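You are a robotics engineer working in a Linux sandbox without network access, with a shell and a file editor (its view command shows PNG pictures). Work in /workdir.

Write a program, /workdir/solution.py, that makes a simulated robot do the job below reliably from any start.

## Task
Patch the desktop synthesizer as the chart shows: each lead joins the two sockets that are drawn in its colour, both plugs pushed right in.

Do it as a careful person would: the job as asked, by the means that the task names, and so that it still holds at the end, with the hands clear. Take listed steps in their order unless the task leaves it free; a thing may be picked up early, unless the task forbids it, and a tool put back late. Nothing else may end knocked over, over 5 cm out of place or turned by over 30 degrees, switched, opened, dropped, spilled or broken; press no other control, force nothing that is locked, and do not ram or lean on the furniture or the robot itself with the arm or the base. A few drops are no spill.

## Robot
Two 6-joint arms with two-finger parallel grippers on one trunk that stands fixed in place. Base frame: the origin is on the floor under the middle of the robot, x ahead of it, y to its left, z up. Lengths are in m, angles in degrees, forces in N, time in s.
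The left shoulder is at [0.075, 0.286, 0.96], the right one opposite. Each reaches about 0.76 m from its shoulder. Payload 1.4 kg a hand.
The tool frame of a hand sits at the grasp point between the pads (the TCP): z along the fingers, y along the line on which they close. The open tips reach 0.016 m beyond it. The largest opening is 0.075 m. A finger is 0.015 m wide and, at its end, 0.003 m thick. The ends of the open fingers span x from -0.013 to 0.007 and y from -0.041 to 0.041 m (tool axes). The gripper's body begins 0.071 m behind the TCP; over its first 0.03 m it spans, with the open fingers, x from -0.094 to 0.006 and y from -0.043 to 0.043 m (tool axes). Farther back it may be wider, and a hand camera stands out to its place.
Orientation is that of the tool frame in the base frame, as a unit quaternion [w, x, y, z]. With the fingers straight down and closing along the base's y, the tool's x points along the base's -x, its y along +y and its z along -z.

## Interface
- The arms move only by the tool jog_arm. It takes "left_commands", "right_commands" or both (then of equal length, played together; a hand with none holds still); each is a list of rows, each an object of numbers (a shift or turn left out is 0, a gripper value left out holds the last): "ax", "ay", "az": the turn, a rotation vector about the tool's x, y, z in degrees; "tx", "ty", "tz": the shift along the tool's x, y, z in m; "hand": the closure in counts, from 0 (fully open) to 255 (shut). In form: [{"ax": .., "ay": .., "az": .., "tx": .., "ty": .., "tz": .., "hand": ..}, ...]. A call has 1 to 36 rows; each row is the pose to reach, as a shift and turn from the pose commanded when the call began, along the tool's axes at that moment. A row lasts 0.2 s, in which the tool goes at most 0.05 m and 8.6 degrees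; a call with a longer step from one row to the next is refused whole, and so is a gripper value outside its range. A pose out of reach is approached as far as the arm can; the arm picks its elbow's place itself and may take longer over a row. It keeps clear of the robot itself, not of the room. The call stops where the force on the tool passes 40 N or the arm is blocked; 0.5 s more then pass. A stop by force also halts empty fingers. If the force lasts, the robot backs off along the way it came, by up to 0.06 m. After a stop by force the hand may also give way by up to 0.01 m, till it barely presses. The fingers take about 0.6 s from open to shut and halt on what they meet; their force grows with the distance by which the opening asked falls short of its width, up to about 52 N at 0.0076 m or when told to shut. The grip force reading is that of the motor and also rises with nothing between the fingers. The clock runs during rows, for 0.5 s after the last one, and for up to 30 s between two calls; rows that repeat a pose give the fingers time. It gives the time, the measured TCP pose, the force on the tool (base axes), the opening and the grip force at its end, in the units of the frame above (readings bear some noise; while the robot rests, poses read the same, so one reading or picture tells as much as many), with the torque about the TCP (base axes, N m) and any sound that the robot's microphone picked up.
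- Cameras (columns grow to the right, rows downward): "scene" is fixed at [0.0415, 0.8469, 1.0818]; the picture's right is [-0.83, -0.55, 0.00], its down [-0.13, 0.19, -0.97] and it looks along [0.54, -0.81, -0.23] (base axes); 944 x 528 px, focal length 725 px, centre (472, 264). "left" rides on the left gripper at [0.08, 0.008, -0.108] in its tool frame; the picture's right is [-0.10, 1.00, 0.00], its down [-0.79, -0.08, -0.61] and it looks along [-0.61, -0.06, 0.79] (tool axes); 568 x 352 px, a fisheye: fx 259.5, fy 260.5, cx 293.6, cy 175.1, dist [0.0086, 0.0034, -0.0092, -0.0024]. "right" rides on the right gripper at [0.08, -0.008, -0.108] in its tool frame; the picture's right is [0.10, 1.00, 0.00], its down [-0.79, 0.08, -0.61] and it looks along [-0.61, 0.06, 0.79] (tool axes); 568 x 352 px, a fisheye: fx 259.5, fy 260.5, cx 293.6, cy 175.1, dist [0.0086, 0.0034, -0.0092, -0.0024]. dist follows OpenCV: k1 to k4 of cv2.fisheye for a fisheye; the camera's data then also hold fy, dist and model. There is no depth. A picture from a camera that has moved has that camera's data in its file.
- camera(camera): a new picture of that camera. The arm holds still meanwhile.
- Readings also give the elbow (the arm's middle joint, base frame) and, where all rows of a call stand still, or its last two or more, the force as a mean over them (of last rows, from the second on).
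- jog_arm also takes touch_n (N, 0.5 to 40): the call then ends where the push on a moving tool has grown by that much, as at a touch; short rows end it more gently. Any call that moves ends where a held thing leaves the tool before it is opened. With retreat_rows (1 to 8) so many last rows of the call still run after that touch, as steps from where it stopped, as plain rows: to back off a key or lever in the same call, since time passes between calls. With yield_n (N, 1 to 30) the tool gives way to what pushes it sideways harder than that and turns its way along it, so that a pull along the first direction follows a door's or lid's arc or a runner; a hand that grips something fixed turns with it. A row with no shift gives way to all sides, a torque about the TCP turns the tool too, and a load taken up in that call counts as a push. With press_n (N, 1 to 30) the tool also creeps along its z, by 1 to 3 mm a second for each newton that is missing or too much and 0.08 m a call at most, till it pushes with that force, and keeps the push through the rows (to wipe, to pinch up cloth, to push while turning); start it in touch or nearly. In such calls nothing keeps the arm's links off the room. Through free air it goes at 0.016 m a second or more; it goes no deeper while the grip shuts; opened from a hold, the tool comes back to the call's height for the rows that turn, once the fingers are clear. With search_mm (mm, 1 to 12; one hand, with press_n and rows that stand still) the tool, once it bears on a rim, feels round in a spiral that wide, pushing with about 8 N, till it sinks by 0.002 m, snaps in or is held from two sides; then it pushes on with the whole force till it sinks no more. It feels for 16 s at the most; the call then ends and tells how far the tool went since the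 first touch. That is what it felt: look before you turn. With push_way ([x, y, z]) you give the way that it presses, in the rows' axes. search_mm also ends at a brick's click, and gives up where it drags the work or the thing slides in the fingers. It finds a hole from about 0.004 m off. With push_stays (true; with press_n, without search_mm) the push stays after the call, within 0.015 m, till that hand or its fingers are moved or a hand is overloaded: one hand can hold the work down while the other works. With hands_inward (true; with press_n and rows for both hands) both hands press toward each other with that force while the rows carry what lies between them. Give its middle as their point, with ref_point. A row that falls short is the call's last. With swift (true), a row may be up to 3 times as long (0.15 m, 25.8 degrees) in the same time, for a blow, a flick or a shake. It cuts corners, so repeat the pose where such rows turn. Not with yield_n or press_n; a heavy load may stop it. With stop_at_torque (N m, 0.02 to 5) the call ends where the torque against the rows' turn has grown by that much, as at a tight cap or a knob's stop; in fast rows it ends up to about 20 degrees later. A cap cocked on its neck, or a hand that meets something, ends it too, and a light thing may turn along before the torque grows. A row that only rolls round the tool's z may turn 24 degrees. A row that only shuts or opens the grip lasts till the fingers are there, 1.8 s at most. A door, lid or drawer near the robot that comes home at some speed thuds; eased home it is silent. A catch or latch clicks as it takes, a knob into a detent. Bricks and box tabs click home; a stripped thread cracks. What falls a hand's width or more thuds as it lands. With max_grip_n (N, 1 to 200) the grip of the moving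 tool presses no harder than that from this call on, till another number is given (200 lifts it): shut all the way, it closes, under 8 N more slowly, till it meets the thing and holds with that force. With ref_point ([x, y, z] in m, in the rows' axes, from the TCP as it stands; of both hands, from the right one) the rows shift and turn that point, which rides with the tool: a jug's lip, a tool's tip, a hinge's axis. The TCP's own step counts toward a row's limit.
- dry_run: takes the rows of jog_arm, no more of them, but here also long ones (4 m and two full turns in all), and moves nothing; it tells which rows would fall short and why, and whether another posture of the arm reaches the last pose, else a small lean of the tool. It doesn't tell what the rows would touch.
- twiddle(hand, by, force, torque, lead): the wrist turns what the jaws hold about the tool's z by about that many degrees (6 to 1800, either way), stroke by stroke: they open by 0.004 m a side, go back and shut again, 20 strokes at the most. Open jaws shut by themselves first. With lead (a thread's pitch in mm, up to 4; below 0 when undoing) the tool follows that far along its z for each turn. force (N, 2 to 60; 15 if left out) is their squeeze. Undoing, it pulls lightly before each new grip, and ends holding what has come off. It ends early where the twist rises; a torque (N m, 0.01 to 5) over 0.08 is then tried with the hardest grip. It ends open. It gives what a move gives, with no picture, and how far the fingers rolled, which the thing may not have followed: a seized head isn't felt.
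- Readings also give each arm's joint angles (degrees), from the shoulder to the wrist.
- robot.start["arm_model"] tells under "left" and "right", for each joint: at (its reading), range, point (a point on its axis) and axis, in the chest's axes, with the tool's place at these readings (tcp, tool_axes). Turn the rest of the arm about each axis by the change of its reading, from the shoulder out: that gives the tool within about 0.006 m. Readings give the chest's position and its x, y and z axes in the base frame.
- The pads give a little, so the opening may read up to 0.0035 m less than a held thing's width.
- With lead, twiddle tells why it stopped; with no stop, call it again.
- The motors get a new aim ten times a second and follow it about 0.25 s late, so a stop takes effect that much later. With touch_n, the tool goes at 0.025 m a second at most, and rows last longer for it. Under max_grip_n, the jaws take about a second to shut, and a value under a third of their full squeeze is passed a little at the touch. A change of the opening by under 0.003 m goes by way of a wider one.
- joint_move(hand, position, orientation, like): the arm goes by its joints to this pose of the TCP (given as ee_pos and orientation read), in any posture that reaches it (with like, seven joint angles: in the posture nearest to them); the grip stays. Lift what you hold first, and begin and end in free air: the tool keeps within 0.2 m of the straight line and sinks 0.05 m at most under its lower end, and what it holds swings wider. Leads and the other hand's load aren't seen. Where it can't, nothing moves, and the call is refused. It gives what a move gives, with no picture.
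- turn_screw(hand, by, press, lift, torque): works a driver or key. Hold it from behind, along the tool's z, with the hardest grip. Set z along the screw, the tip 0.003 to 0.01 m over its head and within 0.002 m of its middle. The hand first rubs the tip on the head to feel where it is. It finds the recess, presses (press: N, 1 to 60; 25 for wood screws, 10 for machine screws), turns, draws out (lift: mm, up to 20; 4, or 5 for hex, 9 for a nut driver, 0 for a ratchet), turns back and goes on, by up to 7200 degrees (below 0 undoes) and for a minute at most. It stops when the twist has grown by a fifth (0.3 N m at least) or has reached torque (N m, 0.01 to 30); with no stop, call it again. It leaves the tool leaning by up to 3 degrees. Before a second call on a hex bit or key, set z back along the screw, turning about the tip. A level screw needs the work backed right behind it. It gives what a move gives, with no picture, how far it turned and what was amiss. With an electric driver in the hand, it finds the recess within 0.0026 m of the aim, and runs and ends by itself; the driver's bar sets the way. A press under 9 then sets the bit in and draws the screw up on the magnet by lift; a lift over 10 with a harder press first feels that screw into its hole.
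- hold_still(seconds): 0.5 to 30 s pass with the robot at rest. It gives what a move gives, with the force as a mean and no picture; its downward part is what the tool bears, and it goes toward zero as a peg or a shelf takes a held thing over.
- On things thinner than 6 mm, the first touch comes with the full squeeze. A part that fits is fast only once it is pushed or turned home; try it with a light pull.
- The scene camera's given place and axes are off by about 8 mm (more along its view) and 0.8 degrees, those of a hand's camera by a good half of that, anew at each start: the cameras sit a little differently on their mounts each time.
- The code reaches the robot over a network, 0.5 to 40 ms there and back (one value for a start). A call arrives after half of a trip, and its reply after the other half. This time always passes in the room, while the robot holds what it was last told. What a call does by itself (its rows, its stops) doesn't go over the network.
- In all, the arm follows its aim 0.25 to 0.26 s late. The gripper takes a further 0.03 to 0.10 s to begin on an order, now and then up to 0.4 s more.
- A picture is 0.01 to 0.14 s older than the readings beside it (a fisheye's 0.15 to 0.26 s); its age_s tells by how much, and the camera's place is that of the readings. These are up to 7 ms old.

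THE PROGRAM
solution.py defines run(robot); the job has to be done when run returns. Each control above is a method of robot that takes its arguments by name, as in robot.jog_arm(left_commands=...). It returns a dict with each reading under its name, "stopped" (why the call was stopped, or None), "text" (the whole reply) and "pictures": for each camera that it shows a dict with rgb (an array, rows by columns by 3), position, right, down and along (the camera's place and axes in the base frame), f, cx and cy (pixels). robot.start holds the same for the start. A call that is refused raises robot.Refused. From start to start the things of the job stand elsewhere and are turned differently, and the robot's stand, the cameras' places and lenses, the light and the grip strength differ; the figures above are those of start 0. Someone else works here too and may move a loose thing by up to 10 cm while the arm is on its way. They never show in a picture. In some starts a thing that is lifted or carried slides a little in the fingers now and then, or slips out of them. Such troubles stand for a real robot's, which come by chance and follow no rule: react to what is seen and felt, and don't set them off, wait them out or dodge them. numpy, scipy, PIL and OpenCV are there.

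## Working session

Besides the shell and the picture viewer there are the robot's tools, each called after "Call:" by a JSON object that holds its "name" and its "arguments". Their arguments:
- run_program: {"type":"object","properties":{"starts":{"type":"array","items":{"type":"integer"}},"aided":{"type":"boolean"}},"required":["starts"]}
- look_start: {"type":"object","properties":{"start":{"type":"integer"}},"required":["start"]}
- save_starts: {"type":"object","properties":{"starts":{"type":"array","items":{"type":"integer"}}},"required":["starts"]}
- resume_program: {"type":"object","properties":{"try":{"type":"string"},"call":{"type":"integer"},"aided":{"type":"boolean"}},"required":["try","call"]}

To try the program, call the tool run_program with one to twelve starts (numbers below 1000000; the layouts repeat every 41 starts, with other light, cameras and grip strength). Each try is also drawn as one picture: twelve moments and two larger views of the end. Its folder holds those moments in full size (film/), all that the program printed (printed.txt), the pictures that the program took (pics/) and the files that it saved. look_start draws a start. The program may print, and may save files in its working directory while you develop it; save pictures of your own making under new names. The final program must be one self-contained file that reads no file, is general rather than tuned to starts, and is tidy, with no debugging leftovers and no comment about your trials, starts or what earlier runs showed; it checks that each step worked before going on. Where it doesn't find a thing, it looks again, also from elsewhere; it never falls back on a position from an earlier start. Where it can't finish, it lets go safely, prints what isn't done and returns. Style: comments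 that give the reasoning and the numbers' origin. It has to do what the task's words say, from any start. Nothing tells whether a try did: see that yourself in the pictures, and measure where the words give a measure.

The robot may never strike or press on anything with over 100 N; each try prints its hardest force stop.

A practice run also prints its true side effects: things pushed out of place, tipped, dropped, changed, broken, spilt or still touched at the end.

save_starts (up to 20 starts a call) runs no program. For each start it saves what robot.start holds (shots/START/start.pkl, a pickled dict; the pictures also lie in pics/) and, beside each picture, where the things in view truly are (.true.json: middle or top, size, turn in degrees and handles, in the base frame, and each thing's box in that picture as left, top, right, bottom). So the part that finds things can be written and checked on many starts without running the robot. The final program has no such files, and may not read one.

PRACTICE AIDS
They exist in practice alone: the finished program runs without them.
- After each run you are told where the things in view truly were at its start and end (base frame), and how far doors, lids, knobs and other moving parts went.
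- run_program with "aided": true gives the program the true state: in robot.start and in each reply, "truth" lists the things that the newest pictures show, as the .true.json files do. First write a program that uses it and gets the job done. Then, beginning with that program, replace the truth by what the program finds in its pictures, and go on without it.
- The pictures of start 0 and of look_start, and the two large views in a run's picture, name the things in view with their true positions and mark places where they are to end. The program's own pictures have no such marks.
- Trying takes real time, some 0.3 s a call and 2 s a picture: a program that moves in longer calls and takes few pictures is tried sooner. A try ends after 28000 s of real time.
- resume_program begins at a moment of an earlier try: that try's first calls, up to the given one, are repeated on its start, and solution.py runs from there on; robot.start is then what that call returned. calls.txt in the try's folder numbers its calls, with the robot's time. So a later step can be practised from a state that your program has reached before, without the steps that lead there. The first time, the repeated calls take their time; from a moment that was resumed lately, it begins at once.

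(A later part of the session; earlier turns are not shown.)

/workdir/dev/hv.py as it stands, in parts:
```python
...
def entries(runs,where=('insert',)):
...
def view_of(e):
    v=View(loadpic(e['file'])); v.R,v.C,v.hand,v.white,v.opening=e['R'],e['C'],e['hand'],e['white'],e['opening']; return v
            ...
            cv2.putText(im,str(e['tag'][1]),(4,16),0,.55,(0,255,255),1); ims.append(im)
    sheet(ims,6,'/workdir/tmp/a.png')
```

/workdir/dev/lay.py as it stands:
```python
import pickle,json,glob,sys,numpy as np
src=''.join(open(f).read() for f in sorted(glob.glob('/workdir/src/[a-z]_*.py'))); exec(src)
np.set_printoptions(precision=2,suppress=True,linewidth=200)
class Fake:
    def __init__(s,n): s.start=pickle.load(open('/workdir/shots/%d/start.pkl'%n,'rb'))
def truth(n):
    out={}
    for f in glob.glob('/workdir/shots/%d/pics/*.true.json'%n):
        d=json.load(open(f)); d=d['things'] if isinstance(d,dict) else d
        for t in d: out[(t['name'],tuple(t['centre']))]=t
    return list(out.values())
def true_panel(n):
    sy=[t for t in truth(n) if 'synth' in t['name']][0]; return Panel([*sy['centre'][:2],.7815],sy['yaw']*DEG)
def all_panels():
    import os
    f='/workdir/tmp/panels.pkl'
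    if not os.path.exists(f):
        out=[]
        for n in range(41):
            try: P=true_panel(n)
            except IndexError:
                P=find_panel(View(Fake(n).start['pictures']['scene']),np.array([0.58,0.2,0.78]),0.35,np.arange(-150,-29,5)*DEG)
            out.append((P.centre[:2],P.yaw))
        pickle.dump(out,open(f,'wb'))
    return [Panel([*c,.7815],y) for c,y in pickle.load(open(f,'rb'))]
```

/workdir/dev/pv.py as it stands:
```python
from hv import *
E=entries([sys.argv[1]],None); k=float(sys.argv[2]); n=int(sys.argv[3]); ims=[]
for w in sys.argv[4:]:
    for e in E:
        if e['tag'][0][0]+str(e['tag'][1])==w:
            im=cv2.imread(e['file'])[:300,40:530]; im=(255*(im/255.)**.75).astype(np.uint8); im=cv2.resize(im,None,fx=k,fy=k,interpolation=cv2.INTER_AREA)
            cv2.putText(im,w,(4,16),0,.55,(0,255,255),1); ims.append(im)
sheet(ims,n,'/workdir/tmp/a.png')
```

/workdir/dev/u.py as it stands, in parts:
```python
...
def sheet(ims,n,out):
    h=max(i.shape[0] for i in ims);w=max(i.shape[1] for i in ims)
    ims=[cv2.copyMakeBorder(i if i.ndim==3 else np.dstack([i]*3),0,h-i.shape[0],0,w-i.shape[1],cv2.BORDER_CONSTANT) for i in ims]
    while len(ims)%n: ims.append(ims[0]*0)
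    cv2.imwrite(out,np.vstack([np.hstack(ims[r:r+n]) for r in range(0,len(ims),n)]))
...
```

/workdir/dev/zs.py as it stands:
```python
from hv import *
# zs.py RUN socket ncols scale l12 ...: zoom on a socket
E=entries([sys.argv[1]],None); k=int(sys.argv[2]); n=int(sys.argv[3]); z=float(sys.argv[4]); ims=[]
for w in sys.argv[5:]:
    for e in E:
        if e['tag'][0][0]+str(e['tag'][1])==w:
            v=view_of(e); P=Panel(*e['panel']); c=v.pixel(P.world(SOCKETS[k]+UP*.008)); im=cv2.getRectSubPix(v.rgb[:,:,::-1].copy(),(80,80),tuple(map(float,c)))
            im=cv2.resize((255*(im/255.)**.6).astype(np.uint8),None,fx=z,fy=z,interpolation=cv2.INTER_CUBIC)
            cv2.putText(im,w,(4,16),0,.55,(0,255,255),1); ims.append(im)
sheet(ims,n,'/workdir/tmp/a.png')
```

Call:
{"name": "run_program", "arguments": {"starts": [104,56,70,85,90,95], "aided": true}}

```text
start 104: the program ran to its end; ended at 1426 s after 1102 calls; force stops 0; side effects: none; picture: runs/064_start104/film.png
truly, at the start (base frame, m): red patch lead middle [0.469, -0.009, 0.743]; red patch plug middle [0.292, 0.006, 0.745], turned -90.0 degrees; red patch plug middle [0.647, -0.023, 0.745], turned 90.0 degrees; blue patch lead middle [0.495, -0.085, 0.743]; blue patch plug middle [0.317, -0.085, 0.745], turned -85.0 degrees; blue patch plug middle [0.673, -0.085, 0.745], turned 94.0 degrees; green patch lead middle [0.495, -0.11, 0.743]; green patch plug middle [0.317, -0.11, 0.745], turned -84.0 degrees; green patch plug middle [0.673, -0.11, 0.745], turned 94.0 degrees; yellow patch lead middle [0.495, -0.135, 0.743]; yellow patch plug middle [0.317, -0.135, 0.745], turned -84.0 degrees; yellow patch plug middle [0.673, -0.135, 0.745], turned 95.0 degrees; purple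 patch lead middle [0.495, -0.16, 0.743]; purple patch plug middle [0.317, -0.16, 0.745], turned -84.0 degrees; purple patch plug middle [0.673, -0.16, 0.745], turned 95.0 degrees; desktop synthesizer middle [0.48, 0.411, 0.767], turned -90.0 degrees
truly, at the end (base frame, m): red patch lead middle [0.481, 0.464, 0.813]; red patch plug middle [0.488, 0.503, 0.794], turned 9.0 degrees; red patch plug middle [0.431, 0.467, 0.794], turned 135.0 degrees; blue patch lead middle [0.491, 0.319, 0.81]; blue patch plug middle [0.487, 0.318, 0.794], turned 1.0 degrees; blue patch plug middle [0.431, 0.356, 0.794], turned 132.0 degrees; green patch lead middle [0.492, 0.393, 0.816]; green patch plug middle [0.487, 0.392, 0.795], turned -3.0 degrees; green patch plug middle [0.431, 0.43, 0.794], turned 124.0 degrees; yellow patch lead middle [0.463, 0.34, 0.815]; yellow patch plug middle [0.431, 0.319, 0.794], turned 3.0 degrees; yellow patch plug middle [0.487, 0.355, 0.794], turned -138.0 degrees; purple patch lead middle [0.491, 0.511, 0.818]; purple patch plug middle [0.488, 0.54, 0.794], turned 40.0 degrees; purple patch plug middle [0.432, 0.541, 0.794], turned 7.0 degrees; desktop synthesizer middle [0.479, 0.411, 0.767], turned -90.0 degrees

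start 56: the program ran to its end; ended at 2594 s after 2059 calls; force stops 3, the hardest at 40 N; side effects: none; picture: runs/064_start56/film.png
truly, at the start (base frame, m): red patch lead middle [0.445, -0.094, 0.743]; red patch plug middle [0.271, -0.056, 0.745], turned -97.0 degrees; red patch plug middle [0.619, -0.13, 0.745], turned 82.0 degrees; blue patch lead middle [0.437, -0.179, 0.743]; blue patch plug middle [0.259, -0.173, 0.745], turned -87.0 degrees; blue patch plug middle [0.615, -0.184, 0.745], turned 92.0 degrees; green patch lead middle [0.445, -0.21, 0.743]; green patch plug middle [0.267, -0.21, 0.745], turned -84.0 degrees; green patch plug middle [0.623, -0.21, 0.745], turned 94.0 degrees; yellow patch lead middle [0.445, -0.235, 0.743]; yellow patch plug middle [0.267, -0.235, 0.745], turned -84.0 degrees; yellow patch plug middle [0.623, -0.235, 0.745], turned 95.0 degrees; purple patch lead middle [0.445, -0.26, 0.743]; purple patch plug middle [0.267, -0.26, 0.745], turned -84.0 degrees; purple patch plug middle [0.623, -0.26, 0.745], turned 95.0 degrees; desktop synthesizer middle [0.403, 0.292, 0.767], turned -103.0 degrees
truly, at the end (base frame, m): red patch lead middle [0.4, 0.344, 0.811]; red patch plug middle [0.426, 0.381, 0.794], turned -11.0 degrees; red patch plug middle [0.361, 0.365, 0.794], turned 145.0 degrees; blue patch lead middle [0.369, 0.192, 0.821]; blue patch plug middle [0.366, 0.206, 0.794], turned -102.0 degrees; blue patch plug middle [0.325, 0.259, 0.794], turned 45.0 degrees; green patch lead middle [0.354, 0.283, 0.811]; green patch plug middle [0.39, 0.276, 0.794], turned -59.0 degrees; green patch plug middle [0.349, 0.33, 0.794], turned 110.0 degrees; yellow patch lead middle [0.367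, 0.193, 0.816]; yellow patch plug middle [0.378, 0.241, 0.794], turned -55.0 degrees; yellow patch plug middle [0.313, 0.224, 0.794], turned 103.0 degrees; purple patch lead middle [0.427, 0.386, 0.82]; purple patch plug middle [0.438, 0.416, 0.794], turned -105.0 degrees; purple patch plug middle [0.384, 0.435, 0.794], turned 121.0 degrees; desktop synthesizer middle [0.388, 0.296, 0.767], turned -109.0 degrees

start 70: the program ran to its end; ended at 1485 s after 1087 calls; force stops 0; side effects: none; picture: runs/064_start70/film.png
truly, at the start (base frame, m): red patch lead middle [0.485, -0.182, 0.744]; red patch plug middle [0.316, -0.127, 0.745], turned -98.0 degrees; red patch plug middle [0.655, -0.235, 0.745], turned 77.0 degrees; blue patch lead middle [0.492, -0.161, 0.743]; blue patch plug middle [0.316, -0.184, 0.745], turned -80.0 degrees; blue patch plug middle [0.669, -0.163, 0.745], turned 86.0 degrees; green patch lead middle [0.46, -0.297, 0.743]; green patch plug middle [0.283, -0.292, 0.745], turned -87.0 degrees; green patch plug middle [0.638, -0.303, 0.745], turned 91.0 degrees; yellow patch lead middle [0.495, -0.335, 0.743]; yellow patch plug middle [0.317, -0.335, 0.745], turned -84.0 degrees; yellow patch plug middle [0.673, -0.335, 0.745], turned 95.0 degrees; purple patch lead middle [0.495, -0.36, 0.743]; purple patch plug middle [0.317, -0.36, 0.745], turned -84.0 degrees; purple patch plug middle [0.673, -0.36, 0.745], turned 95.0 degrees; desktop synthesizer middle [0.547, 0.193, 0.767], turned -84.0 degrees
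truly, at the end (base frame, m): red patch lead middle [0.552, 0.263, 0.818]; red patch plug middle [0.545, 0.287, 0.794], turned 2.0 degrees; red patch plug middle [0.493, 0.244, 0.794], turned -170.0 degrees; blue patch lead middle [0.568, 0.098, 0.814]; blue patch plug middle [0.563, 0.103, 0.794], turned 5.0 degrees; blue patch plug middle [0.504, 0.134, 0.794], turned 136.0 degrees; green patch lead middle [0.504, 0.184, 0.811]; green patch plug middle [0.556, 0.176, 0.794], turned 4.0 degrees; green patch plug middle [0.496, 0.207, 0.794], turned -134.0 degrees; yellow patch lead middle [0.533, 0.115, 0.812]; yellow patch plug middle [0.507, 0.097, 0.794], turned 98.0 degrees; yellow patch plug middle [0.559, 0.139, 0.794], turned -175.0 degrees; purple patch lead middle [0.541, 0.358, 0.817]; purple patch plug middle [0.541, 0.323, 0.794], turned 42.0 degrees; purple patch plug middle [0.485, 0.318, 0.794], turned -119.0 degrees; desktop synthesizer middle [0.546, 0.194, 0.767], turned -84.0 degrees

start 85: the program ran to its end; ended at 1593 s after 1169 calls; force stops 0; side effects: none; picture: runs/064_start85/film.png
truly, at the start (base frame, m): red patch lead middle [0.414, -0.12, 0.743]; red patch plug middle [0.239, -0.153, 0.745], turned -75.0 degrees; red patch plug middle [0.588, -0.087, 0.745], turned 105.0 degrees; blue patch lead middle [0.445, -0.185, 0.743]; blue patch plug middle [0.267, -0.185, 0.745], turned -85.0 degrees; blue patch plug middle [0.623, -0.185, 0.745], turned 94.0 degrees; green patch lead middle [0.445, -0.21, 0.743]; green patch plug middle [0.267, -0.21, 0.745], turned -84.0 degrees; green patch plug middle [0.623, -0.21, 0.745], turned 94.0 degrees; yellow patch lead middle [0.445, -0.235, 0.743];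 yellow patch plug middle [0.267, -0.235, 0.745], turned -84.0 degrees; yellow patch plug middle [0.623, -0.235, 0.745], turned 95.0 degrees; purple patch lead middle [0.458, -0.269, 0.743]; purple patch plug middle [0.28, -0.269, 0.745], turned -85.0 degrees; purple patch plug middle [0.636, -0.269, 0.745], turned 94.0 degrees; desktop synthesizer middle [0.479, 0.301, 0.767], turned -76.0 degrees
truly, at the end (base frame, m): red patch lead middle [0.468, 0.35, 0.812]; red patch plug middle [0.465, 0.393, 0.794], turned 18.0 degrees; red patch plug middle [0.419, 0.344, 0.794], turned 149.0 degrees; blue patch lead middle [0.516, 0.226, 0.815]; blue patch plug middle [0.508, 0.213, 0.794], turned 14.0 degrees; blue patch plug middle [0.445, 0.236, 0.794], turned 146.0 degrees; green patch lead middle [0.438, 0.3, 0.81]; green patch plug middle [0.491, 0.285, 0.794], turned 103.0 degrees; green patch plug middle [0.428, 0.308, 0.794], turned -119.0 degrees; yellow patch lead middle [0.519, 0.227, 0.815]; yellow patch plug middle [0.454, 0.201, 0.794], turned 18.0 degrees; yellow patch plug middle [0.5, 0.249, 0.794], turned 146.0 degrees; purple patch lead middle [0.457, 0.453, 0.814]; purple patch plug middle [0.456, 0.429, 0.794], turned 94.0 degrees; purple patch plug middle [0.401, 0.416, 0.795], turned -154.0 degrees; desktop synthesizer middle [0.479, 0.301, 0.767], turned -76.0 degrees

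start 90: the program ran to its end; ended at 1780 s after 1462 calls; force stops 1, the hardest at 40 N; side effects: none; picture: runs/064_start90/film.png
truly, at the start (base frame, m): red patch lead middle [0.463, -0.06, 0.743]; red patch plug middle [0.285, -0.067, 0.745], turned -83.0 degrees; red patch plug middle [0.641, -0.052, 0.745], turned 97.0 degrees; blue patch lead middle [0.495, -0.114, 0.743]; blue patch plug middle [0.319, -0.143, 0.745], turned -76.0 degrees; blue patch plug middle [0.67, -0.084, 0.745], turned 103.0 degrees; green patch lead middle [0.46, -0.16, 0.743]; green patch plug middle [0.283, -0.179, 0.745], turned -79.0 degrees; green patch plug middle [0.637, -0.141, 0.745], turned 99.0 degrees; yellow patch lead middle [0.495, -0.235, 0.743]; yellow patch plug middle [0.317, -0.235, 0.745], turned -84.0 degrees; yellow patch plug middle [0.673, -0.235, 0.745], turned 95.0 degrees; purple patch lead middle [0.495, -0.26, 0.743]; purple patch plug middle [0.317, -0.26, 0.745], turned -84.0 degrees; purple patch plug middle [0.673, -0.26, 0.745], turned 95.0 degrees; desktop synthesizer middle [0.519, 0.236, 0.767], turned -75.0 degrees
truly, at the end (base frame, m): red patch lead middle [0.52, 0.286, 0.815]; red patch plug middle [0.508, 0.331, 0.794], turned 16.0 degrees; red patch plug middle [0.462, 0.282, 0.794], turned 104.0 degrees; blue patch lead middle [0.55, 0.144, 0.815]; blue patch plug middle [0.55, 0.151, 0.794], turned 14.0 degrees; blue patch plug middle [0.487, 0.174, 0.794], turned 144.0 degrees; green patch lead middle [0.539, 0.225, 0.815]; green patch plug middle [0.534, 0.223, 0.794], turned 12.0 degrees; green patch plug middle [0.471, 0.246, 0.794], turned 141.0 degrees; yellow patch lead middle [0.552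, 0.148, 0.821]; yellow patch plug middle [0.496, 0.138, 0.794], turned 14.0 degrees; yellow patch plug middle [0.542, 0.187, 0.794], turned 145.0 degrees; purple patch lead middle [0.509, 0.357, 0.804]; purple patch plug middle [0.52, 0.36, 0.789], turned -3.0 degrees; purple patch plug middle [0.448, 0.353, 0.794], turned 175.0 degrees; desktop synthesizer middle [0.522, 0.239, 0.767], turned -77.0 degrees

start 95: the program ran to its end; ended at 1605 s after 1181 calls; force stops 0; side effects: none; picture: runs/064_start95/film.png
truly, at the start (base frame, m): red patch lead middle [0.534, -0.086, 0.743]; red patch plug middle [0.362, -0.041, 0.745], turned -100.0 degrees; red patch plug middle [0.707, -0.13, 0.745], turned 80.0 degrees; blue patch lead middle [0.53, -0.167, 0.743]; blue patch plug middle [0.353, -0.154, 0.745], turned -90.0 degrees; blue patch plug middle [0.708, -0.179, 0.745], turned 90.0 degrees; green patch lead middle [0.545, -0.21, 0.743]; green patch plug middle [0.367, -0.21, 0.745], turned -84.0 degrees; green patch plug middle [0.723, -0.21, 0.745], turned 94.0 degrees; yellow patch lead middle [0.545, -0.235, 0.743]; yellow patch plug middle [0.367, -0.235, 0.745], turned -84.0 degrees; yellow patch plug middle [0.723, -0.235, 0.745], turned 95.0 degrees; purple patch lead middle [0.545, -0.26, 0.743]; purple patch plug middle [0.367, -0.26, 0.745], turned -84.0 degrees; purple patch plug middle [0.723, -0.26, 0.745], turned 95.0 degrees; desktop synthesizer middle [0.515, 0.252, 0.767], turned -85.0 degrees
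truly, at the end (base frame, m): red patch lead middle [0.521, 0.323, 0.82]; red patch plug middle [0.514, 0.345, 0.794], turned 2.0 degrees; red patch plug middle [0.462, 0.304, 0.794], turned -171.0 degrees; blue patch lead middle [0.531, 0.154, 0.813]; blue patch plug middle [0.531, 0.161, 0.794], turned 5.0 degrees; blue patch plug middle [0.472, 0.193, 0.794], turned 135.0 degrees; green patch lead middle [0.531, 0.236, 0.817]; green patch plug middle [0.524, 0.235, 0.794], turned 5.0 degrees; green patch plug middle [0.465, 0.267, 0.794], turned 131.0 degrees; yellow patch lead middle [0.527, 0.156, 0.818]; yellow patch plug middle [0.476, 0.156, 0.794], turned 9.0 degrees; yellow patch plug middle [0.528, 0.198, 0.794], turned 136.0 degrees; purple patch lead middle [0.521, 0.356, 0.838]; purple patch plug middle [0.511, 0.382, 0.794], turned -41.0 degrees; purple patch plug middle [0.455, 0.377, 0.794], turned 101.0 degrees; desktop synthesizer middle [0.515, 0.253, 0.767], turned -85.0 degrees
```

```bash
cd /workdir; for s in 104 70 85 95; do echo "== $s"; grep -E "!!|inspected|Done|Not done|Stopped|drawn| insert |cable 0\.[2-9]|cable 1|unplug|grip_standing" runs/064_start$s/printed.txt | sed -E 's/inspected (\[[^]]*\]).*/INSP \1/; s/ +/ /g; s/^#[0-9]+ insert/\n&/' | cut -c1-100 | tr '\n' ';' | sed 's/;;/;/g' | cut -c1-1500; echo; done
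```

```text
== 104
;#58 insert red 1 0/0;#123 insert red 10 0/0;#192 insert purple 0 0/0;#259 !! tip_up: the left hand does not hold the purple plug;#259 !! plug_in: the left hand does not hold the purple plug;#291 !! tip_up: the left hand does not hold the purple plug;#291 !! plug_in: the left hand does not hold the purple plug;#323 !! tip_up: the left hand does not hold the purple plug;#323 !! plug_in: the left hand does not hold the purple plug;#355 !! tip_up: the left hand does not hold the purple plug;#355 !! plug_in: the left hand does not hold the purple plug;#392 insert purple 8 0/0;#461 insert green 4 0/0;#526 insert green 11 0/0;#592 insert blue 6 0/0;#657 insert blue 13 0/0;#764 insert yellow 14 0/0;#836 insert yellow 5 0/0;INSP [];#879 grip_standing red 1; drawn out;#897 insert red 1 0/0;#928 grip_standing purple 0; drawn out;#946 insert purple 0 0/0; cable 0.43; drawn out;#995 grip_standing green 4; drawn out;#1013 insert green 4 0/0;#1041 grip_standing yellow 5; drawn out;#1059 insert yellow 5 0/0;INSP [];Done: all five leads are patched as the chart shows.;

== 70
;#83 insert red 1 0/0;#148 insert red 10 0/0;#241 insert purple 0 0/0;#306 insert purple 8 0/0;#399 insert green 4 0/0;#464 insert green 11 0/0; cable 0.35; drawn out;#575 insert blue 6 0/0;#640 insert blue 13 0/0;#735 insert yellow 14 0/0;#809 insert yellow 5 0/0;INSP [];#850 grip_standing red 1; drawn out;#868 insert red 1 0/0;#899 grip_standing purple 0; drawn out;#918 insert purple 0 0/0; cable 0.42; drawn out;#967 grip_standing green 4; drawn out;#985 insert green 4 0/0;#1026 grip_standing yellow 5; drawn out;#1044 insert yellow 5 0/0;INSP [];Done: all five leads are patched as the chart shows.;

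== 85
;#92 insert red 1 0/0;#157 insert red 10 0/0;#249 insert purple 0 0/0;#314 insert purple 8 0/0;#423 insert green 4 0/0;#488 insert green 11 0/0;#580 insert blue 6 0/0;#645 insert blue 13 0/0;#739 insert yellow 14 0/0;#807 insert yellow 5 0/0;INSP [];#848 grip_standing red 1; drawn out;#867 insert red 1 0/0;#898 grip_standing purple 0; drawn out;#917 insert purple 0 0/0; cable 0.27; drawn out;#971 grip_standing green 4; drawn out;#990 insert green 4 0/0;#1047 grip_standing yellow 5; drawn out;#1066 insert yellow 5 0/0;INSP ['blue'];#1107 grip_standing blue 6; drawn out;#1126 insert blue 6 0/0;INSP [];Done: all five leads are patched as the chart shows.;

== 95
;#60 insert red 1 0/0;#125 insert red 10 0/0;#218 insert purple 0 0/0;#283 insert purple 8 0/0;#375 insert green 4 0/0;#440 insert green 11 0/0;#532 insert blue 6 0/0;#597 insert blue 13 0/0;#692 insert yellow 14 0/0;#731 !! pick: the yellow plug is no longer where it was;#731 !! plug_in: the yellow plug is no longer where it was;#741 !! pick: the yellow plug is no longer where it was;#741 !! plug_in: the yellow plug is no longer where it was;#751 !! pick: the yellow plug is no longer where it was;#751 !! plug_in: the yellow plug is no longer where it was;#776 !! pick: the yellow plug is no longer where it was;#776 !! plug_in: the yellow plug is no longer where it was;#794 !! pick: the yellow plug cannot be gripped as it lies;#794 !! plug_in: the yellow plug cannot be gripped as it lies;#805 !! pick: the yellow plug cannot be gripped as it lies;#805 !! plug_in: the yellow plug cannot be gripped as it lies;#817 unplug yellow 14;#817 grip_standing yellow 14; drawn out;#840 insert yellow 14 0/0;#910 insert yellow 5 0/0;INSP [];#951 grip_standing red 1; drawn out;#969 insert red 1 0/0;#1000 grip_standing purple 0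; drawn out;#1018 insert purple 0 0/0; cable 0.21; drawn out;#1071 grip_standing green 4; drawn out;#1089 insert green 4 0/0;#1120 grip_standing yellow 5; drawn out;#1138 insert yellow 5 0/0;INSP [];Done: all five leads are patched as the chart shows.;
```

```bash
cd /workdir; for s in 90 56; do echo "== $s"; grep -E "!! plug_in|inspected|Done|Not done|Stopped|drawn| insert |cable 0\.[2-9]|cable 1|unplug|grip_standing|fetch|force|moved" runs/064_start$s/printed.txt | sed -E 's/inspected (\[[^]]*\]).*/INSP \1/; s/ +/ /g' | cut -c1-90 | tr '\n' ';' | sed 's/;;/;/g' | cut -c1-4200; echo; done
```

```text
== 90
#60 insert red 1 0/0;#125 insert red 10 0/0;#218 insert purple 0 0/0;#283 insert purple 8 0/0;#372 insert green 4 0/0;#437 insert green 11 0/0;#528 insert blue 6 0/0;#593 insert blue 13 0/0;#686 insert yellow 14 0/0;#754 insert yellow 5 0/0;INSP [];#795 grip_standing red 1; drawn out;#814 insert red 1 0/0;#845 grip_standing purple 0; drawn out;#865 insert purple 0 0/0;#867 !! plug_in: the left hand does not hold the purple plug;#871 grip_standing purple 0;#889 unplug purple 8;#889 grip_standing purple 8;#900 !! grip_standing: the left hand does not hold the purple plug;#900 !! unplug: the left hand does not hold the purple plug;#900 !! plug_in: the left hand does not hold the purple plug;#904 grip_standing purple 0;#921 unplug purple 8;#921 grip_standing purple 8; |#931 stopped in row 1 (left hand): the force on the tool passed its limit at 40 N (the r;#932 !! grip_standing: the left hand does not hold the purple plug;#932 !! unplug: the left hand does not hold the purple plug;#932 !! plug_in: the left hand does not hold the purple plug;#936 grip_standing purple 0;#954 unplug purple 8;#954 grip_standing purple 8;#965 !! grip_standing: the left hand does not hold the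 purple plug;#965 !! unplug: the left hand does not hold the purple plug;#965 !! plug_in: the left hand does not hold the purple plug;#969 grip_standing purple 0;#980 !! grip_standing: the left hand does not hold the purple plug;#980 !! plug_in: the left hand does not hold the purple plug;#984 grip_standing purple 0;#1001 unplug purple 8;#1001 grip_standing purple 8;#1012 !! grip_standing: the left hand does not hold the purple plug;#1012 !! unplug: the left hand does not hold the purple plug;#1012 !! plug_in: the left hand does not hold the purple plug;#1016 grip_standing purple 0;#1033 unplug purple 8;#1033 grip_standing purple 8;#1044 !! grip_standing: the left hand does not hold the purple plug;#1044 !! unplug: the left hand does not hold the purple plug;#1044 !! plug_in: the left hand does not hold the purple plug;#1048 grip_standing purple 0;#1065 unplug purple 8;#1065 grip_standing purple 8;#1077 !! grip_standing: the left hand does not hold the purple plug;#1077 !! unplug: the left hand does not hold the purple plug;#1077 !! plug_in: the left hand does not hold the purple plug;#1081 grip_standing purple 0;#1098 unplug purple 8;#1098 grip_standing purple 8;#1109 !! grip_standing: the left hand does not hold the purple plug;#1109 !! unplug: the left hand does not hold the purple plug;#1109 !! plug_in: the left hand does not hold the purple plug;#1113 grip_standing purple 0;#1130 unplug purple 8;#1130 grip_standing purple 8;#1142 !! grip_standing: the left hand does not hold the purple plug;#1142 !! unplug: the left hand does not hold the purple plug;#1142 !! plug_in: the left hand does not hold the purple plug;#1146 grip_standing green 4;#1157 !! grip_standing: the left hand does not hold the green plug;#1157 !! plug_in: the left hand does not hold the green plug;#1161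 grip_standing green 4; drawn out;#1179 insert green 4 0/0;#1207 grip_standing yellow 5; drawn out;#1225 insert yellow 5 0/0;INSP ['purple'];#1266 grip_standing purple 0;#1283 unplug purple 8;#1283 grip_standing purple 8;#1294 !! grip_standing: the left hand does not hold the purple plug;#1294 !! unplug: the left hand does not hold the purple plug;#1294 !! plug_in: the left hand does not hold the purple plug;#1298 grip_standing purple 0;#1309 !! grip_standing: the left hand does not hold the purple plug;#1309 !! plug_in: the left hand does not hold the purple plug;#1313 grip_standing purple 0;#1324 !! grip_standing: the left hand does not hold the purple plug;#1324 !! plug_in: the left hand does not hold the purple plug;#1328 grip_standing purple 0;#1345 unplug purple 8;#1345 grip_standing purple 8;#1356 !! grip_standing: the left hand does not hold the purple plug;#1356 !! unplug: the left hand does not hold the purple plug;#1356 !! plug_in: the left hand does not hold the purple plug;#1360 grip_standing purple 0;#1371 !! grip_standing: the left hand does not hold the purple plug;#1371 !! plug_in: the left hand does not hold the purple plug;#1375 grip_standing purple 0;#1386 !! grip_standing

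== 56
#75 insert red 1 0/0;#142 insert red 10 -20/0;#235 insert purple 0 0/0;#300 insert purple 8 0/0;#393 insert green 4 0/0;#436 unplug green 4;#436 grip_standing green 4; drawn out;#460 insert green 4 0/0;#533 insert green 11 -40/0;#630 insert blue 6 -20/0; |#669 stopped in row 3 (left hand): the force on the tool passed its limit at 40 N (the r;#669 !! pick: the left arm was stopped: stopped in row 3 (left hand): the force on the too;#669 !! plug_in: the left arm was stopped: stopped in row 3 (left hand): the force on the ; |#680 stopped in row 5 (left hand): the force on the tool passed its limit at 40 N (the r;#680 !! pick: the left arm was stopped: stopped in row 5 (left hand): the force on the too;#680 !! plug_in: the left arm was stopped: stopped in row 5 (left hand): the force on the ;#691 unplug blue 6;#691 grip_standing blue 6; drawn out;#719 insert blue 6 -20/0;#786 insert blue 13 0/0;#885 insert yellow 14 -60/0;#932 !! plug_in: the yellow plug cannot be gripped as it lies;#944 !! plug_in: the yellow plug cannot be gripped as it lies;#954 unplug yellow 14;#954 grip_standing yellow 14; drawn out;#987 insert yellow 14 -40/0;#1022 !! plug_in: the yellow plug cannot be gripped as it lies;#1034 !! plug_in: the yellow plug cannot be gripped as it lies;#1044 unplug yellow 14;#1044 grip_standing yellow 14; drawn out;#1077 grip_standing yellow 14;#1134 insert yellow 14 -60/0;#1177 unplug yellow 14;#1177 grip_standing yellow 14; drawn out;#1211 insert yellow 14 -40/0;#1274 unplug yellow 14;#1274 grip_standing yellow 14; drawn out;INSP ['yellow'];#1317 grip_standing red 1; drawn out;#1336 insert red 1 0/0;#1367 grip_standing purple 0; drawn out;#1386 insert purple 0 0/0;#1421 grip_standing green 4; drawn out;#1440 insert green 4 0/0; cable 0.72; drawn out;#1492 grip_standing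 yellow 14;#1519 !! plug_in: the left hand does not hold the yellow plug;#1522 grip_standing yellow 14;#1588 !! plug_in: the left hand does not hold the yellow plug;#1591 grip_standing yellow 14;#1649 insert yellow 14 -60/0;#1812 !! plug_in: the left hand does not hold the yellow plug;#1847 !! plug_in: the left hand does not hold the yellow plug;#1889 insert yellow 5 -20/0;INSP ['blue'];#1932 grip_standing blue 6; |#1944 stopped in row 1 (left hand): the force on the tool passed its limit at 40 N (the ;#1945 !! grip_standing: the left hand does not hold the blue plug;#1945 !! plug_in: the left hand does not hold the blue plug;#1949 grip_standing blue 6; drawn out;#1975 insert blue 6 -20/0;panel moved [-0.018 0.006 0. ];#1978 !! plug_in: the left hand does not hold the blue plug;#1987 grip_standing blue 6; drawn out;#2012 insert blue 6 -20/0;INSP ['blue'];Not done: these leads are not patched: blue;
```

```bash
cd /workdir; for s in 104 85 56; do echo "== $s"; grep -E "inspected" runs/064_start$s/printed.txt | sed -E 's/, / /g' | cut -c1-330; done; f=runs/064_start90/printed.txt; n=$(grep -n "^#845 *grip_standing" $f | cut -d: -f1); sed -n "$n,$((n+42))p" $f | grep -v "gaps" | cut -c1-130
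```

```text
== 104
inspected [] {1: [0.4 -0.2 0.3 0.0 0.1] 10: [0.2 0.7 -0.1 0.1 -0.0] 0: [0.6 0.9 -0.2 0.9 0.5] 8: [0.2 -0.0 0.6 0.3 0.1] 4: [0.7 0.5 0.6 0.8 0.7] 11: [0.7 -0.3 0.2 0.2 0.0] 6: [0.3 0.5 0.4 0.5 0.3] 13: [0.3 0.7 0.6 0.7 0.6] 14: [0.1 -0.1 0.5 1.0 0.5] 5: []}
inspected [] {1: [-0.2 0.0 -0.2 0.0 0.2] 10: [-0.0 0.6 0.1 0.2 0.0] 0: [-0.0 0.7 0.3 0.4 0.6] 8: [0.2 0.2 0.6 0.3 0.5] 4: [1.6 1.3 1.6 1.6 0.4] 11: [0.9 0.2 0.3 0.3 0.2] 6: [0.3 0.5 0.4 0.5 0.3] 13: [0.4 0.4 0.7 0.7 0.3] 14: [0.2 0.6 0.7 0.8 0.4] 5: []}
== 85
inspected [] {1: [0.3 0.2 1.2 0.4 0.5] 10: [0.1 0.4 0.4 0.1 0.1] 0: [0.1 0.4 0.6 0.3 0.2] 8: [0.3 0.7 0.6 0.5 0.4] 4: [0.5 0.4 0.5 0.4 0.7] 11: [0.0 0.3 0.5 0.4 0.1] 6: [0.4 -0.1 0.4 1.2 -0.5] 13: [0.1 0.1 0.5 0.1 0.7] 14: [0.1 -0.2 0.2 -0.1 0.5] 5: [0.5 0.6 0.6 0.5]}
inspected ['blue'] {1: [0.2 0.5 0.6 0.3 0.3] 10: [-0.1 0.3 0.2 0.2 0.1] 0: [1.0 0.8 1.1 0.4 0.7] 8: [0.6 0.3 1.2 0.7 0.7] 4: [0.2 -0.0 1.5 0.2 0.1] 11: [-0.2 -0.2 0.8 0.4 0.2] 6: [3.5 6.4 1.8 2.0 1.0] 13: [0.1 0.1 0.7 0.2 0.6] 14: [0.5 -0.2 0.3 0.1 0.5] 5: [0.5 0.9 0.5]}
inspected [] {1: [0.3 0.8 0.7 0.5 0.3] 10: [0.2 0.7 0.3 0.4 0.3] 0: [0.7 0.5 1.2 0.2 0.2] 8: [0.7 0.7 1.1 0.6 0.6] 4: [0.6 0.4 0.8 0.8 0.3] 11: [-0.1 -0.0 0.4 0.6 0.1] 6: [] 13: [0.3 -0.1 0.4 0.1 0.5] 14: [0.4 -0.3 0.2 -0.0 0.6] 5: [-0.0 -0.0 0.3 0.6 0.5]}
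== 56
inspected ['yellow'] {1: [0.3 0.0 0.5 0.1 1.0] 10: [0.0 1.0 -0.3 0.5 0.2] 0: [-0.1 0.2 0.2 0.5 0.5] 8: [-0.3 0.3 0.4 0.6 0.4] 4: [0.7 0.6 0.3 -0.2 0.1] 11: [0.7 -0.1 0.6 0.5 0.1] 6: [1.6 0.5 1.1 0.8 1.6] 13: [0.2 0.4 1.2 0.8 1.0] 14: [0.3 0.5 0.6 0.5 0.6]}
inspected ['blue'] {1: [0.3 0.8 0.6 0.3 0.4] 10: [-0.1 1.0 0.5 0.6 0.5] 0: [0.1 0.1 -0.0 -0.4 0.3] 8: [0.1 0.1 0.9 0.8 0.3] 4: [1.0 0.5 -0.2] 11: [0.7 0.0 0.3 1.1 0.3] 6: [1.0 1.0 1.9 2.0 1.6] 13: [0.1 0.3 -0.4 1.2 1.1] 14: [-0.2 0.2 0.7 0.3 0.4] 5: [0.3 1.0 0.4 1.1 0.7]}
inspected ['blue'] {1: [0.6 0.3 0.4 0.5 -0.2] 10: [0.6 0.5 1.7 0.2 0.0] 0: [0.1 -0.0 -0.4 0.3 0.8] 8: [0.9 0.8 0.3 0.5 0.4] 4: [0.2 0.6 1.3 1.1 0.2] 11: [-0.5 -0.6 1.1 -0.1 0.0] 6: [1.0 1.1 1.9 0.8] 13: [0.3 0.1 1.8 1.7 1.8] 14: [0.3 0.8 0.7 0.8 0.5] 5: [1.3 1.0 2.1 1.8 1.2]}
#845  grip_standing purple 0
#848      l226 on  @gri
#850      l227 on pur [ 5.   1.2 64.6] tilt 0 lean 27 z 794 @gri
#852      l228 on pur [-4.1 -0.1 35.4] tilt 0 lean 27 z 794 @gri
#854      l229 on pur [-7.3 -1.8 23.1] tilt 0 lean 26 z 794 @gri
#856      l230 on pur [-6.4 -0.3 22.8] tilt 2 lean 26 z 794 @gri
   |#863 heard: pop
      drawn out
#865  insert purple 0  0/0
#867      l231 on pur [-8.3 -1.1 23.5] tilt 2 lean 22 z 841 @ins
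#867 !! insert: the left hand does not hold the purple plug
#867 !! plug_in: the left hand does not hold the purple plug
#867 put_down left purple
#870      l232 on  @put
#871 plug_in purple
#871  grip_standing purple 0
#874      l233 on  @gri
#877      l234 OFF pur [59.9  1.6 37.6] tilt 0 lean 28 z 795 @gri
#877  overview left [0.435 0.34  0.784]
#879      l235 on  @ove
#879  overview left [0.489 0.355 0.784]
#881      l236 on  @ove
#881  overview left [0.391 0.194 0.784]
#883      l237 on  @ove
#883  overview left [0.406 0.406 0.784]
#885      l238 on  @ove
#885  overview left [0.511 0.02  0.784]
#887      l239 on  @ove
#887  overview left [0.546 0.236 0.784]
#889      l240 on gre [40.5 -2.7 84. ] tilt 0 lean 7 z 794 @ove
#889  unplug purple 8
#889   grip_standing purple 8
#892      l241 on  @gri
#894      l242 on pur [ 2.  -0.2 62.4] tilt 0 lean 27 z 795 @gri
#896      l243 on pur [-5.   1.5 34.1] tilt 0 lean 27 z 795 @gri
#898      l244 on pur [-9.8  1.1 20.6] tilt 0 lean 26 z 795 @gri
#900      l245 on pur [-8.9 -0.7 21.6] tilt 1 lean 26 z 795 @gri
#900 !! grip_standing: the left hand does not hold the purple plug
```

```bash
cd /workdir/dev; cat > op.py <<'E'
from hv import *
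E=entries([sys.argv[1]],None); ims=[]
for w in sys.argv[2:]:
    for e in E:
        if e['tag'][0][0]+str(e['tag'][1])==w:
            v=view_of(e); im=v.rgb[60:260,210:370,::-1]; im=cv2.resize((255*(im/255.)**.55).astype(np.uint8),None,fx=1.6,fy=1.6,interpolation=cv2.INTER_CUBIC)
            cv2.putText(im,'%s %.1f'%(w,e['opening']*1e3),(4,16),0,.55,(0,255,255),1); ims.append(im)
sheet(ims,5,'/workdir/tmp/a.png')
E
python3 op.py 064_start90 l228 l229 l230 l231 l232 l240 l242 l243 l244 l245; python3 - <<'E'
from hv import *
o=[]
for e in entries(['062','064'],None):
    if e['tag'][0]=='left' and e['where'] and e['where'][-1]=='grip_standing' and e['opening']<.019: o.append('%s:%.1f'%(e['run'][-2:],e['opening']*1e3))
print(*o)
o=[e['opening']*1e3 for e in entries(['062'],None) if e['where'] and e['where'][-1] in('insert','tip_up') and e['opening']<.016]
print(np.percentile(o,[0,1,10,50,90,99,100]).round(1))
E
```

```text
47:9.9 48:10.1 48:10.1 63:10.3 04:9.8 04:9.8 04:9.5 04:10.1 56:10.0 56:10.0 56:10.5 56:10.0 56:10.5 56:10.0 56:10.0 56:10.0 56:10.0 56:7.3 56:10.3 56:10.5 70:9.9 70:10.2 70:9.9 70:9.9 85:9.9 85:9.9 85:10.2 85:9.9 85:9.9 90:9.9 90:9.3 90:0.6 90:2.4 90:0.6 90:2.1 90:0.3 90:0.3 90:0.3 90:0.3 90:0.3 90:0.6 90:9.9 90:9.9 90:0.6 90:1.8 90:1.2 90:0.6 90:1.8 90:1.5 90:1.5 90:1.5 90:1.5 90:1.2 95:9.9 95:9.9 95:9.9 95:9.9 95:9.9
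[ 9.5  9.6  9.9  9.9 10.3 10.5 10.7]
```

View /workdir/tmp/a.png

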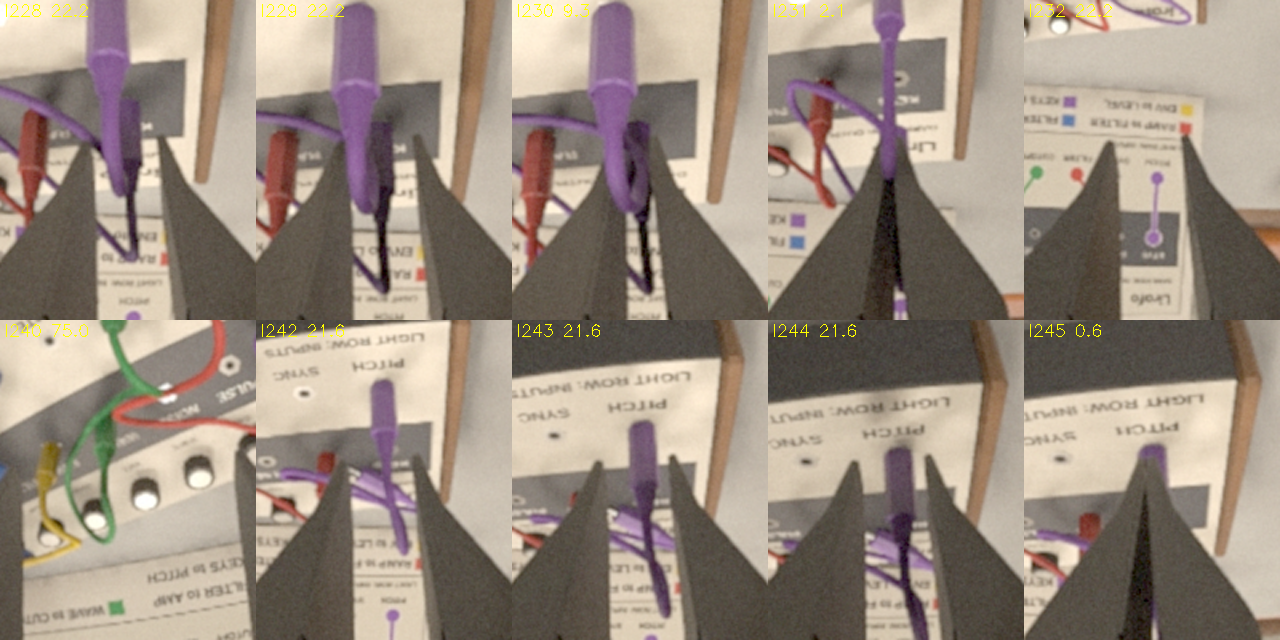

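```bash
cd /workdir/dev; python3 - <<'E'
from hv import *
o=[]
E=entries(['062','064'],None)
for a,e in zip(E,E[1:]):
    if e['tag'][0]=='left' and e['where'] and e['where'][-1]=='grip_standing' and e['opening']<.019 and a['near']: o.append(np.r_[a['near'][0]*1e3,e['opening']*1e3])
o=np.array(o); ok=o[:,3]>8; print('ok',o[ok][:,:3].mean(0).round(1),o[ok][:,:3].std(0).round(1),o[ok][:,0].min()); print('bad',o[~ok][:,0].round())
E
grep -n "@ins$" ../runs/064_start85/printed.txt | grep "lean 25" | awk '{print $2}' | tr '\n' ' '; echo; grep -n "@ins$" ../runs/064_start56/printed.txt | tail -32 | awk '{print $2}' | tr '\n' ' '; grep -A8 "^#110[0-9] *grip_standing" ../runs/064_start85/printed.txt | grep -v gaps | cut -c1-100;  f=../runs/064_start104/printed.txt; n=$(grep -n "^#259 !! tip" $f | cut -d: -f1); sed -n "$((n-12)),$((n+22))p" $f | grep -v "gaps" | cut -c1-130
```

```text
ok [-4.5 -0.4 21.3] [1.7 0.9 0.8] -7.693639087824002
bad [  1. -10.  -9.  -6. -20.  -8.  -6.  -8.  -8.  -7.  -5.  -7. -20. -20.  -5. -20. -19. -17. -19. -17. -18.]
l74 l121 l124 l126 l129 l211 l212 l213 l214 l215 l302 l303 l304 l305 l306 l324 l325 l326 l327 
l456 l457 l458 l459 l460 l461 l462 l463 l465 l467 l468 l469 l470 l471 l472 l484 l490 l491 l492 l493 l494 l495 l496 l497 l498 l500 l502 l503 l504 l505 l506 l507 #1107  grip_standing blue 6
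#1110      l307 on  @gri
#1112      l308 on blu [ 4.  -0.5 63.4] tilt 0 lean 27 z 794 @gri
#1114      l309 on blu [-0.3  0.6 33.2] tilt 0 lean 27 z 794 @gri
#1116      l310 on blu [-4.6 -0.7 20.6] tilt 0 lean 27 z 794 @gri
#1118      l311 on blu [-4.  -0.  20.8] tilt 0 lean 27 z 794 @gri
   |#1124 heard: pop
      drawn out
#1126  insert blue 6  0/0
#227  pick left purple [0.299 0.525]/166 1
#230      l65 - pur [-4.3  7.9 66.4] tilt 67 lean -9 z 751 @pic
#233      l66 - pur [-1.9  6.2 32.2] tilt 67 lean -8 z 751 @pic
#236      l67 - pur [ 5.   4.1 32.9] tilt 67 lean -8 z 751 @pic
#239      l68 - pur [-0.1  3.9 31.8] tilt 67 lean -8 z 751 @pic
#242      l69 - pur [ 0.3  1.2 16.6] tilt 67 lean -8 z 751 @pic
#247      l70 - pur [3.5 1.2 8.6] tilt 87 lean -8 z 789 @plu
      held [ 5.9 -0.4  8.4] [81.5 -0.4] score 0.26
#247  tip_up purple -1.00
#249      l71 on pur [ 5.8 -2.3  8.5] tilt 58 lean 21 z 826 @tip
#251      l72 on pur [ 6.4 -2.   8.4] tilt 58 lean 22 z 783 @tip
   |#258 stopped in row 4 (left hand): the held thing left the tool; the commanded pose is now the measured one
#259 !! tip_up: the left hand does not hold the purple plug
#259 !! plug_in: the left hand does not hold the purple plug
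#259 put_down left purple
#262 plug_in purple
#262  overview left [0.416 0.629 0.838]
#264      l73 on  @ove
#265  pick left purple [0.398 0.625]/-139 1
#268      l74 on pur [19.5  1.6 72. ] tilt 81 lean 8 z 748 @pic
#271      l75 on pur [ 8.4  1.3 35.9] tilt 81 lean 7 z 748 @pic
#274      l76 on pur [ 8.4 -0.2 16.9] tilt 81 lean 8 z 748 @pic
#279      l77 on pur [ 7.8 -1.4  8. ] tilt 82 lean 7 z 782 @plu
      held [8.9 0.  8.5] [86.6  0.8] score 0.30
#279  tip_up purple -1.00
#281      l78 on pur [ 8.5 -1.7  9.5] tilt 68 lean 22 z 827 @tip
#283      l79 on pur [ 9.  -2.1  8.5] tilt 67 lean 22 z 781 @tip
   |#288 stopped in row 4 (left hand): the held thing left the tool; the commanded pose is now the measured one
#291 !! tip_up: the left hand does not hold the purple plug
#291 !! plug_in: the left hand does not hold the purple plug
#291 put_down left purple
#294 plug_in purple
#294  overview left [0.416 0.629 0.838]
#296      l80 on  @ove
#297  pick left purple [0.399 0.642]/-156 1
```

```bash
cd /workdir/dev; f=../runs/064_start104/printed.txt; n=$(grep -n "^#297 *pick" $f | cut -d: -f1); sed -n "$((n)),$((n+48))p" $f | grep -E "@tip|held|@plu" | cut -c1-100; python3 pv.py 064_start104 .56 4 l70 l71 l72 l73 l77 l78 l79 l80; cp ../tmp/a.png ../tmp/b.png; python3 zs.py 064_start85 6 5 3 l302 l303 l304 l305 l306; cp ../tmp/a.png ../tmp/c.png;  python3 zs.py 064_start56 6 5 3 l468 l469 l470 l471 l472; python3 -c "
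import cv2,numpy as np
a=cv2.imread('../tmp/a.png');b=cv2.imread('../tmp/c.png');cv2.imwrite('../tmp/a.png',np.vstack([b,a]))"
```

```text
#311      l84 on pur [ 9.1 -1.6  8.9] tilt 82 lean 8 z 782 @plu
      held [11.2 -0.1  9.5] [86.3 -0.4] score 0.35
#313      l85 on pur [10.8 -2.9  9.4] tilt 69 lean 22 z 830 @tip
#315      l86 on pur [11.7 -2.8  8.2] tilt 69 lean 22 z 780 @tip
   |#322 stopped in row 4 (left hand): the held thing left the tool; the commanded pose is now the m
#343      l91 on pur [ 7.5 -2.2  9.1] tilt 86 lean 7 z 780 @plu
      held [ 9.3 -0.1  7.6] [93.3  0.4] score 0.35
#345      l92 on pur [ 8.3 -2.  10.3] tilt 71 lean 22 z 824 @tip
#347      l93 on pur [10.5 -1.4  9.9] tilt 71 lean 22 z 783 @tip
   |#353 stopped in row 4 (left hand): the held thing left the tool; the commanded pose is now the m
#375      l98 on pur [ 5.6 -0.9  5.6] tilt 73 lean 7 z 782 @plu
      held [ 7.4 -0.1  8. ] [76.7  0.1] score 0.34
#377      l99 on pur [ 7.5 -2.   7.3] tilt 58 lean 22 z 834 @tip
#379      l100 on pur [ 7.8 -2.6  7.5] tilt 59 lean 22 z 781 @tip
#389      l101 on pur [-4.5 -1.8 20.8] tilt 20 lean 11 z 788 @tip
#391      l102 on pur [-4.8 -2.2 21.1] tilt 10 lean 22 z 818 @tip
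      held [-4.4 -0.2 20.1] [30.9  0. ] score 0.41
      held [-4.9 -0.2 20.6] [32.3  0.5] score 0.51
```

View /workdir/tmp/b.png

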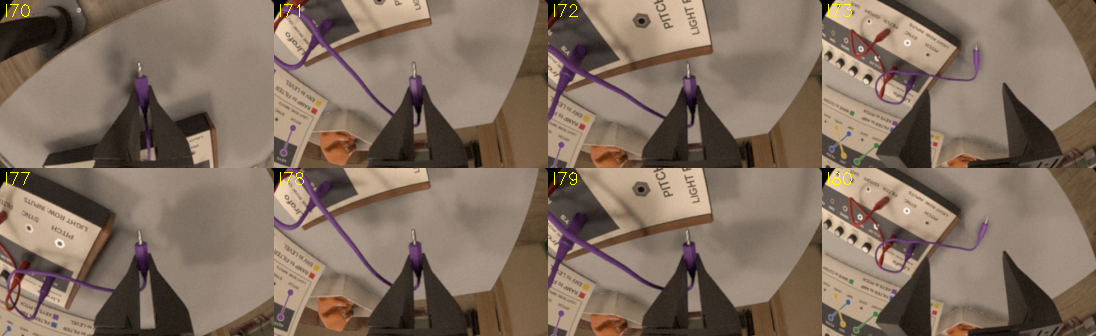

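View /workdir/tmp/a.png

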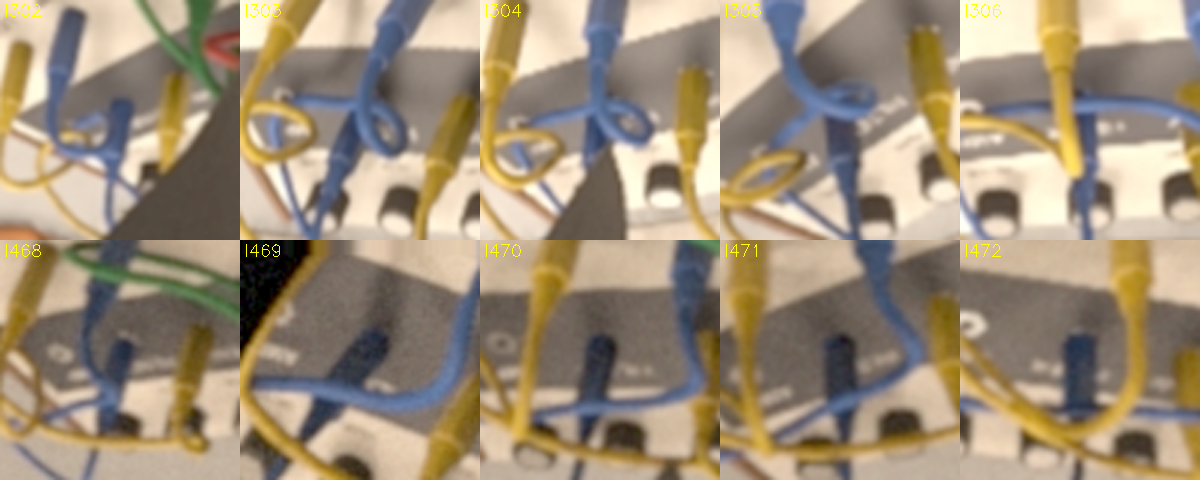

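```bash
cd /workdir/dev; f=../runs/064_start56/printed.txt; n=$(grep -n "^#669 !! pick" $f | cut -d: -f1); sed -n "$((n-8)),$((n+16))p" $f | grep -v "gaps\|plug_in" | cut -c1-210; f=../runs/064_start95/printed.txt; n=$(grep -n "^#731 !! pick" $f | cut -d: -f1); sed -n "$((n-7)),$((n+14))p" $f | grep -v "gaps\|plug_in" | cut -c1-130; grep -B4 "passed its limit" ../runs/060_start56/printed.txt | cut -c1-160
```

```text
      gap -0.1
#660      l164 on  @ins
#661  overview left [0.24  0.288 0.751]
#663      l165 -  @ove
#664  pick left blue [0.213 0.165]/161 1
#667      l166 - blu [-23.3   1.5  60.1] tilt 65 lean -32 z 750 @pic
   |#669 stopped in row 3 (left hand): the force on the tool passed its limit at 40 N (the readings are from after the stop); the commanded pose is now the measured one
#669 !! pick: the left arm was stopped: stopped in row 3 (left hand): the force on the tool passed its limit at 40 N (the readings are from after the stop); the commanded pose is now the measured one
#669 put_down left blue
#672  overview left [0.213 0.165 0.757]
#672  overview left [0.286 0.314 0.785]
#674      l167 on  @ove
#675  pick left blue [0.215 0.167]/156 1
#678      l168 - blu [-17.6  -0.9  64.6] tilt 65 lean -26 z 750 @pic
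   |#680 stopped in row 5 (left hand): the force on the tool passed its limit at 40 N (the readings are from after the stop); the commanded pose is now the measured one
#680 !! pick: the left arm was stopped: stopped in row 5 (left hand): the force on the tool passed its limit at 40 N (the readings are from after the stop); the commanded pose is now the measured one
#680 put_down left blue
#683  overview left [0.213 0.167 0.756]
#683  overview left [0.286 0.314 0.785]
#685      l169 on  @ove
#723  overview left [0.304 0.142 0.756]
#725      l182 on  @ove
#725  overview left [0.489 0.159 0.791]
#727      l183 on  @ove
#728  pick left yellow [0.373 0.139]/171 1
#731      l184 on  @pic
#731 !! pick: the yellow plug is no longer where it was
#731 put_down left yellow
#733  overview left [0.373 0.139 0.756]
#735      l185 on  @ove
#735  overview left [0.399 0.244 0.791]
#737      l186 on  @ove
#738  pick left yellow [0.285 0.148]/165 1
#741      l187 - yel [-0.6 -9.1 92.8] tilt 55 lean -8 z 727 @pic
#741 !! pick: the yellow plug is no longer where it was
#741 put_down left yellow
#743  overview left [0.285 0.148 0.756]
#911      l213 17/26 44/63 h5 pur [-4.9  0.4 21.3] tilt 1 lean 27 z 794 @gri
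#915      l214 16/24 41/63 h4 pur [-5.   0.4 21.3] tilt 1 lean 27 z 794 @plu
      pushed 0 0 True [ 1.4  1.5 12.8]
      depth [  0.6  -0.2 -14. ] fingers 11.3
   |#918 stopped in row 1 (left hand): the force on the tool passed its limit at 40 N (the readings are from after the stop); the commanded pose is now the meas
```

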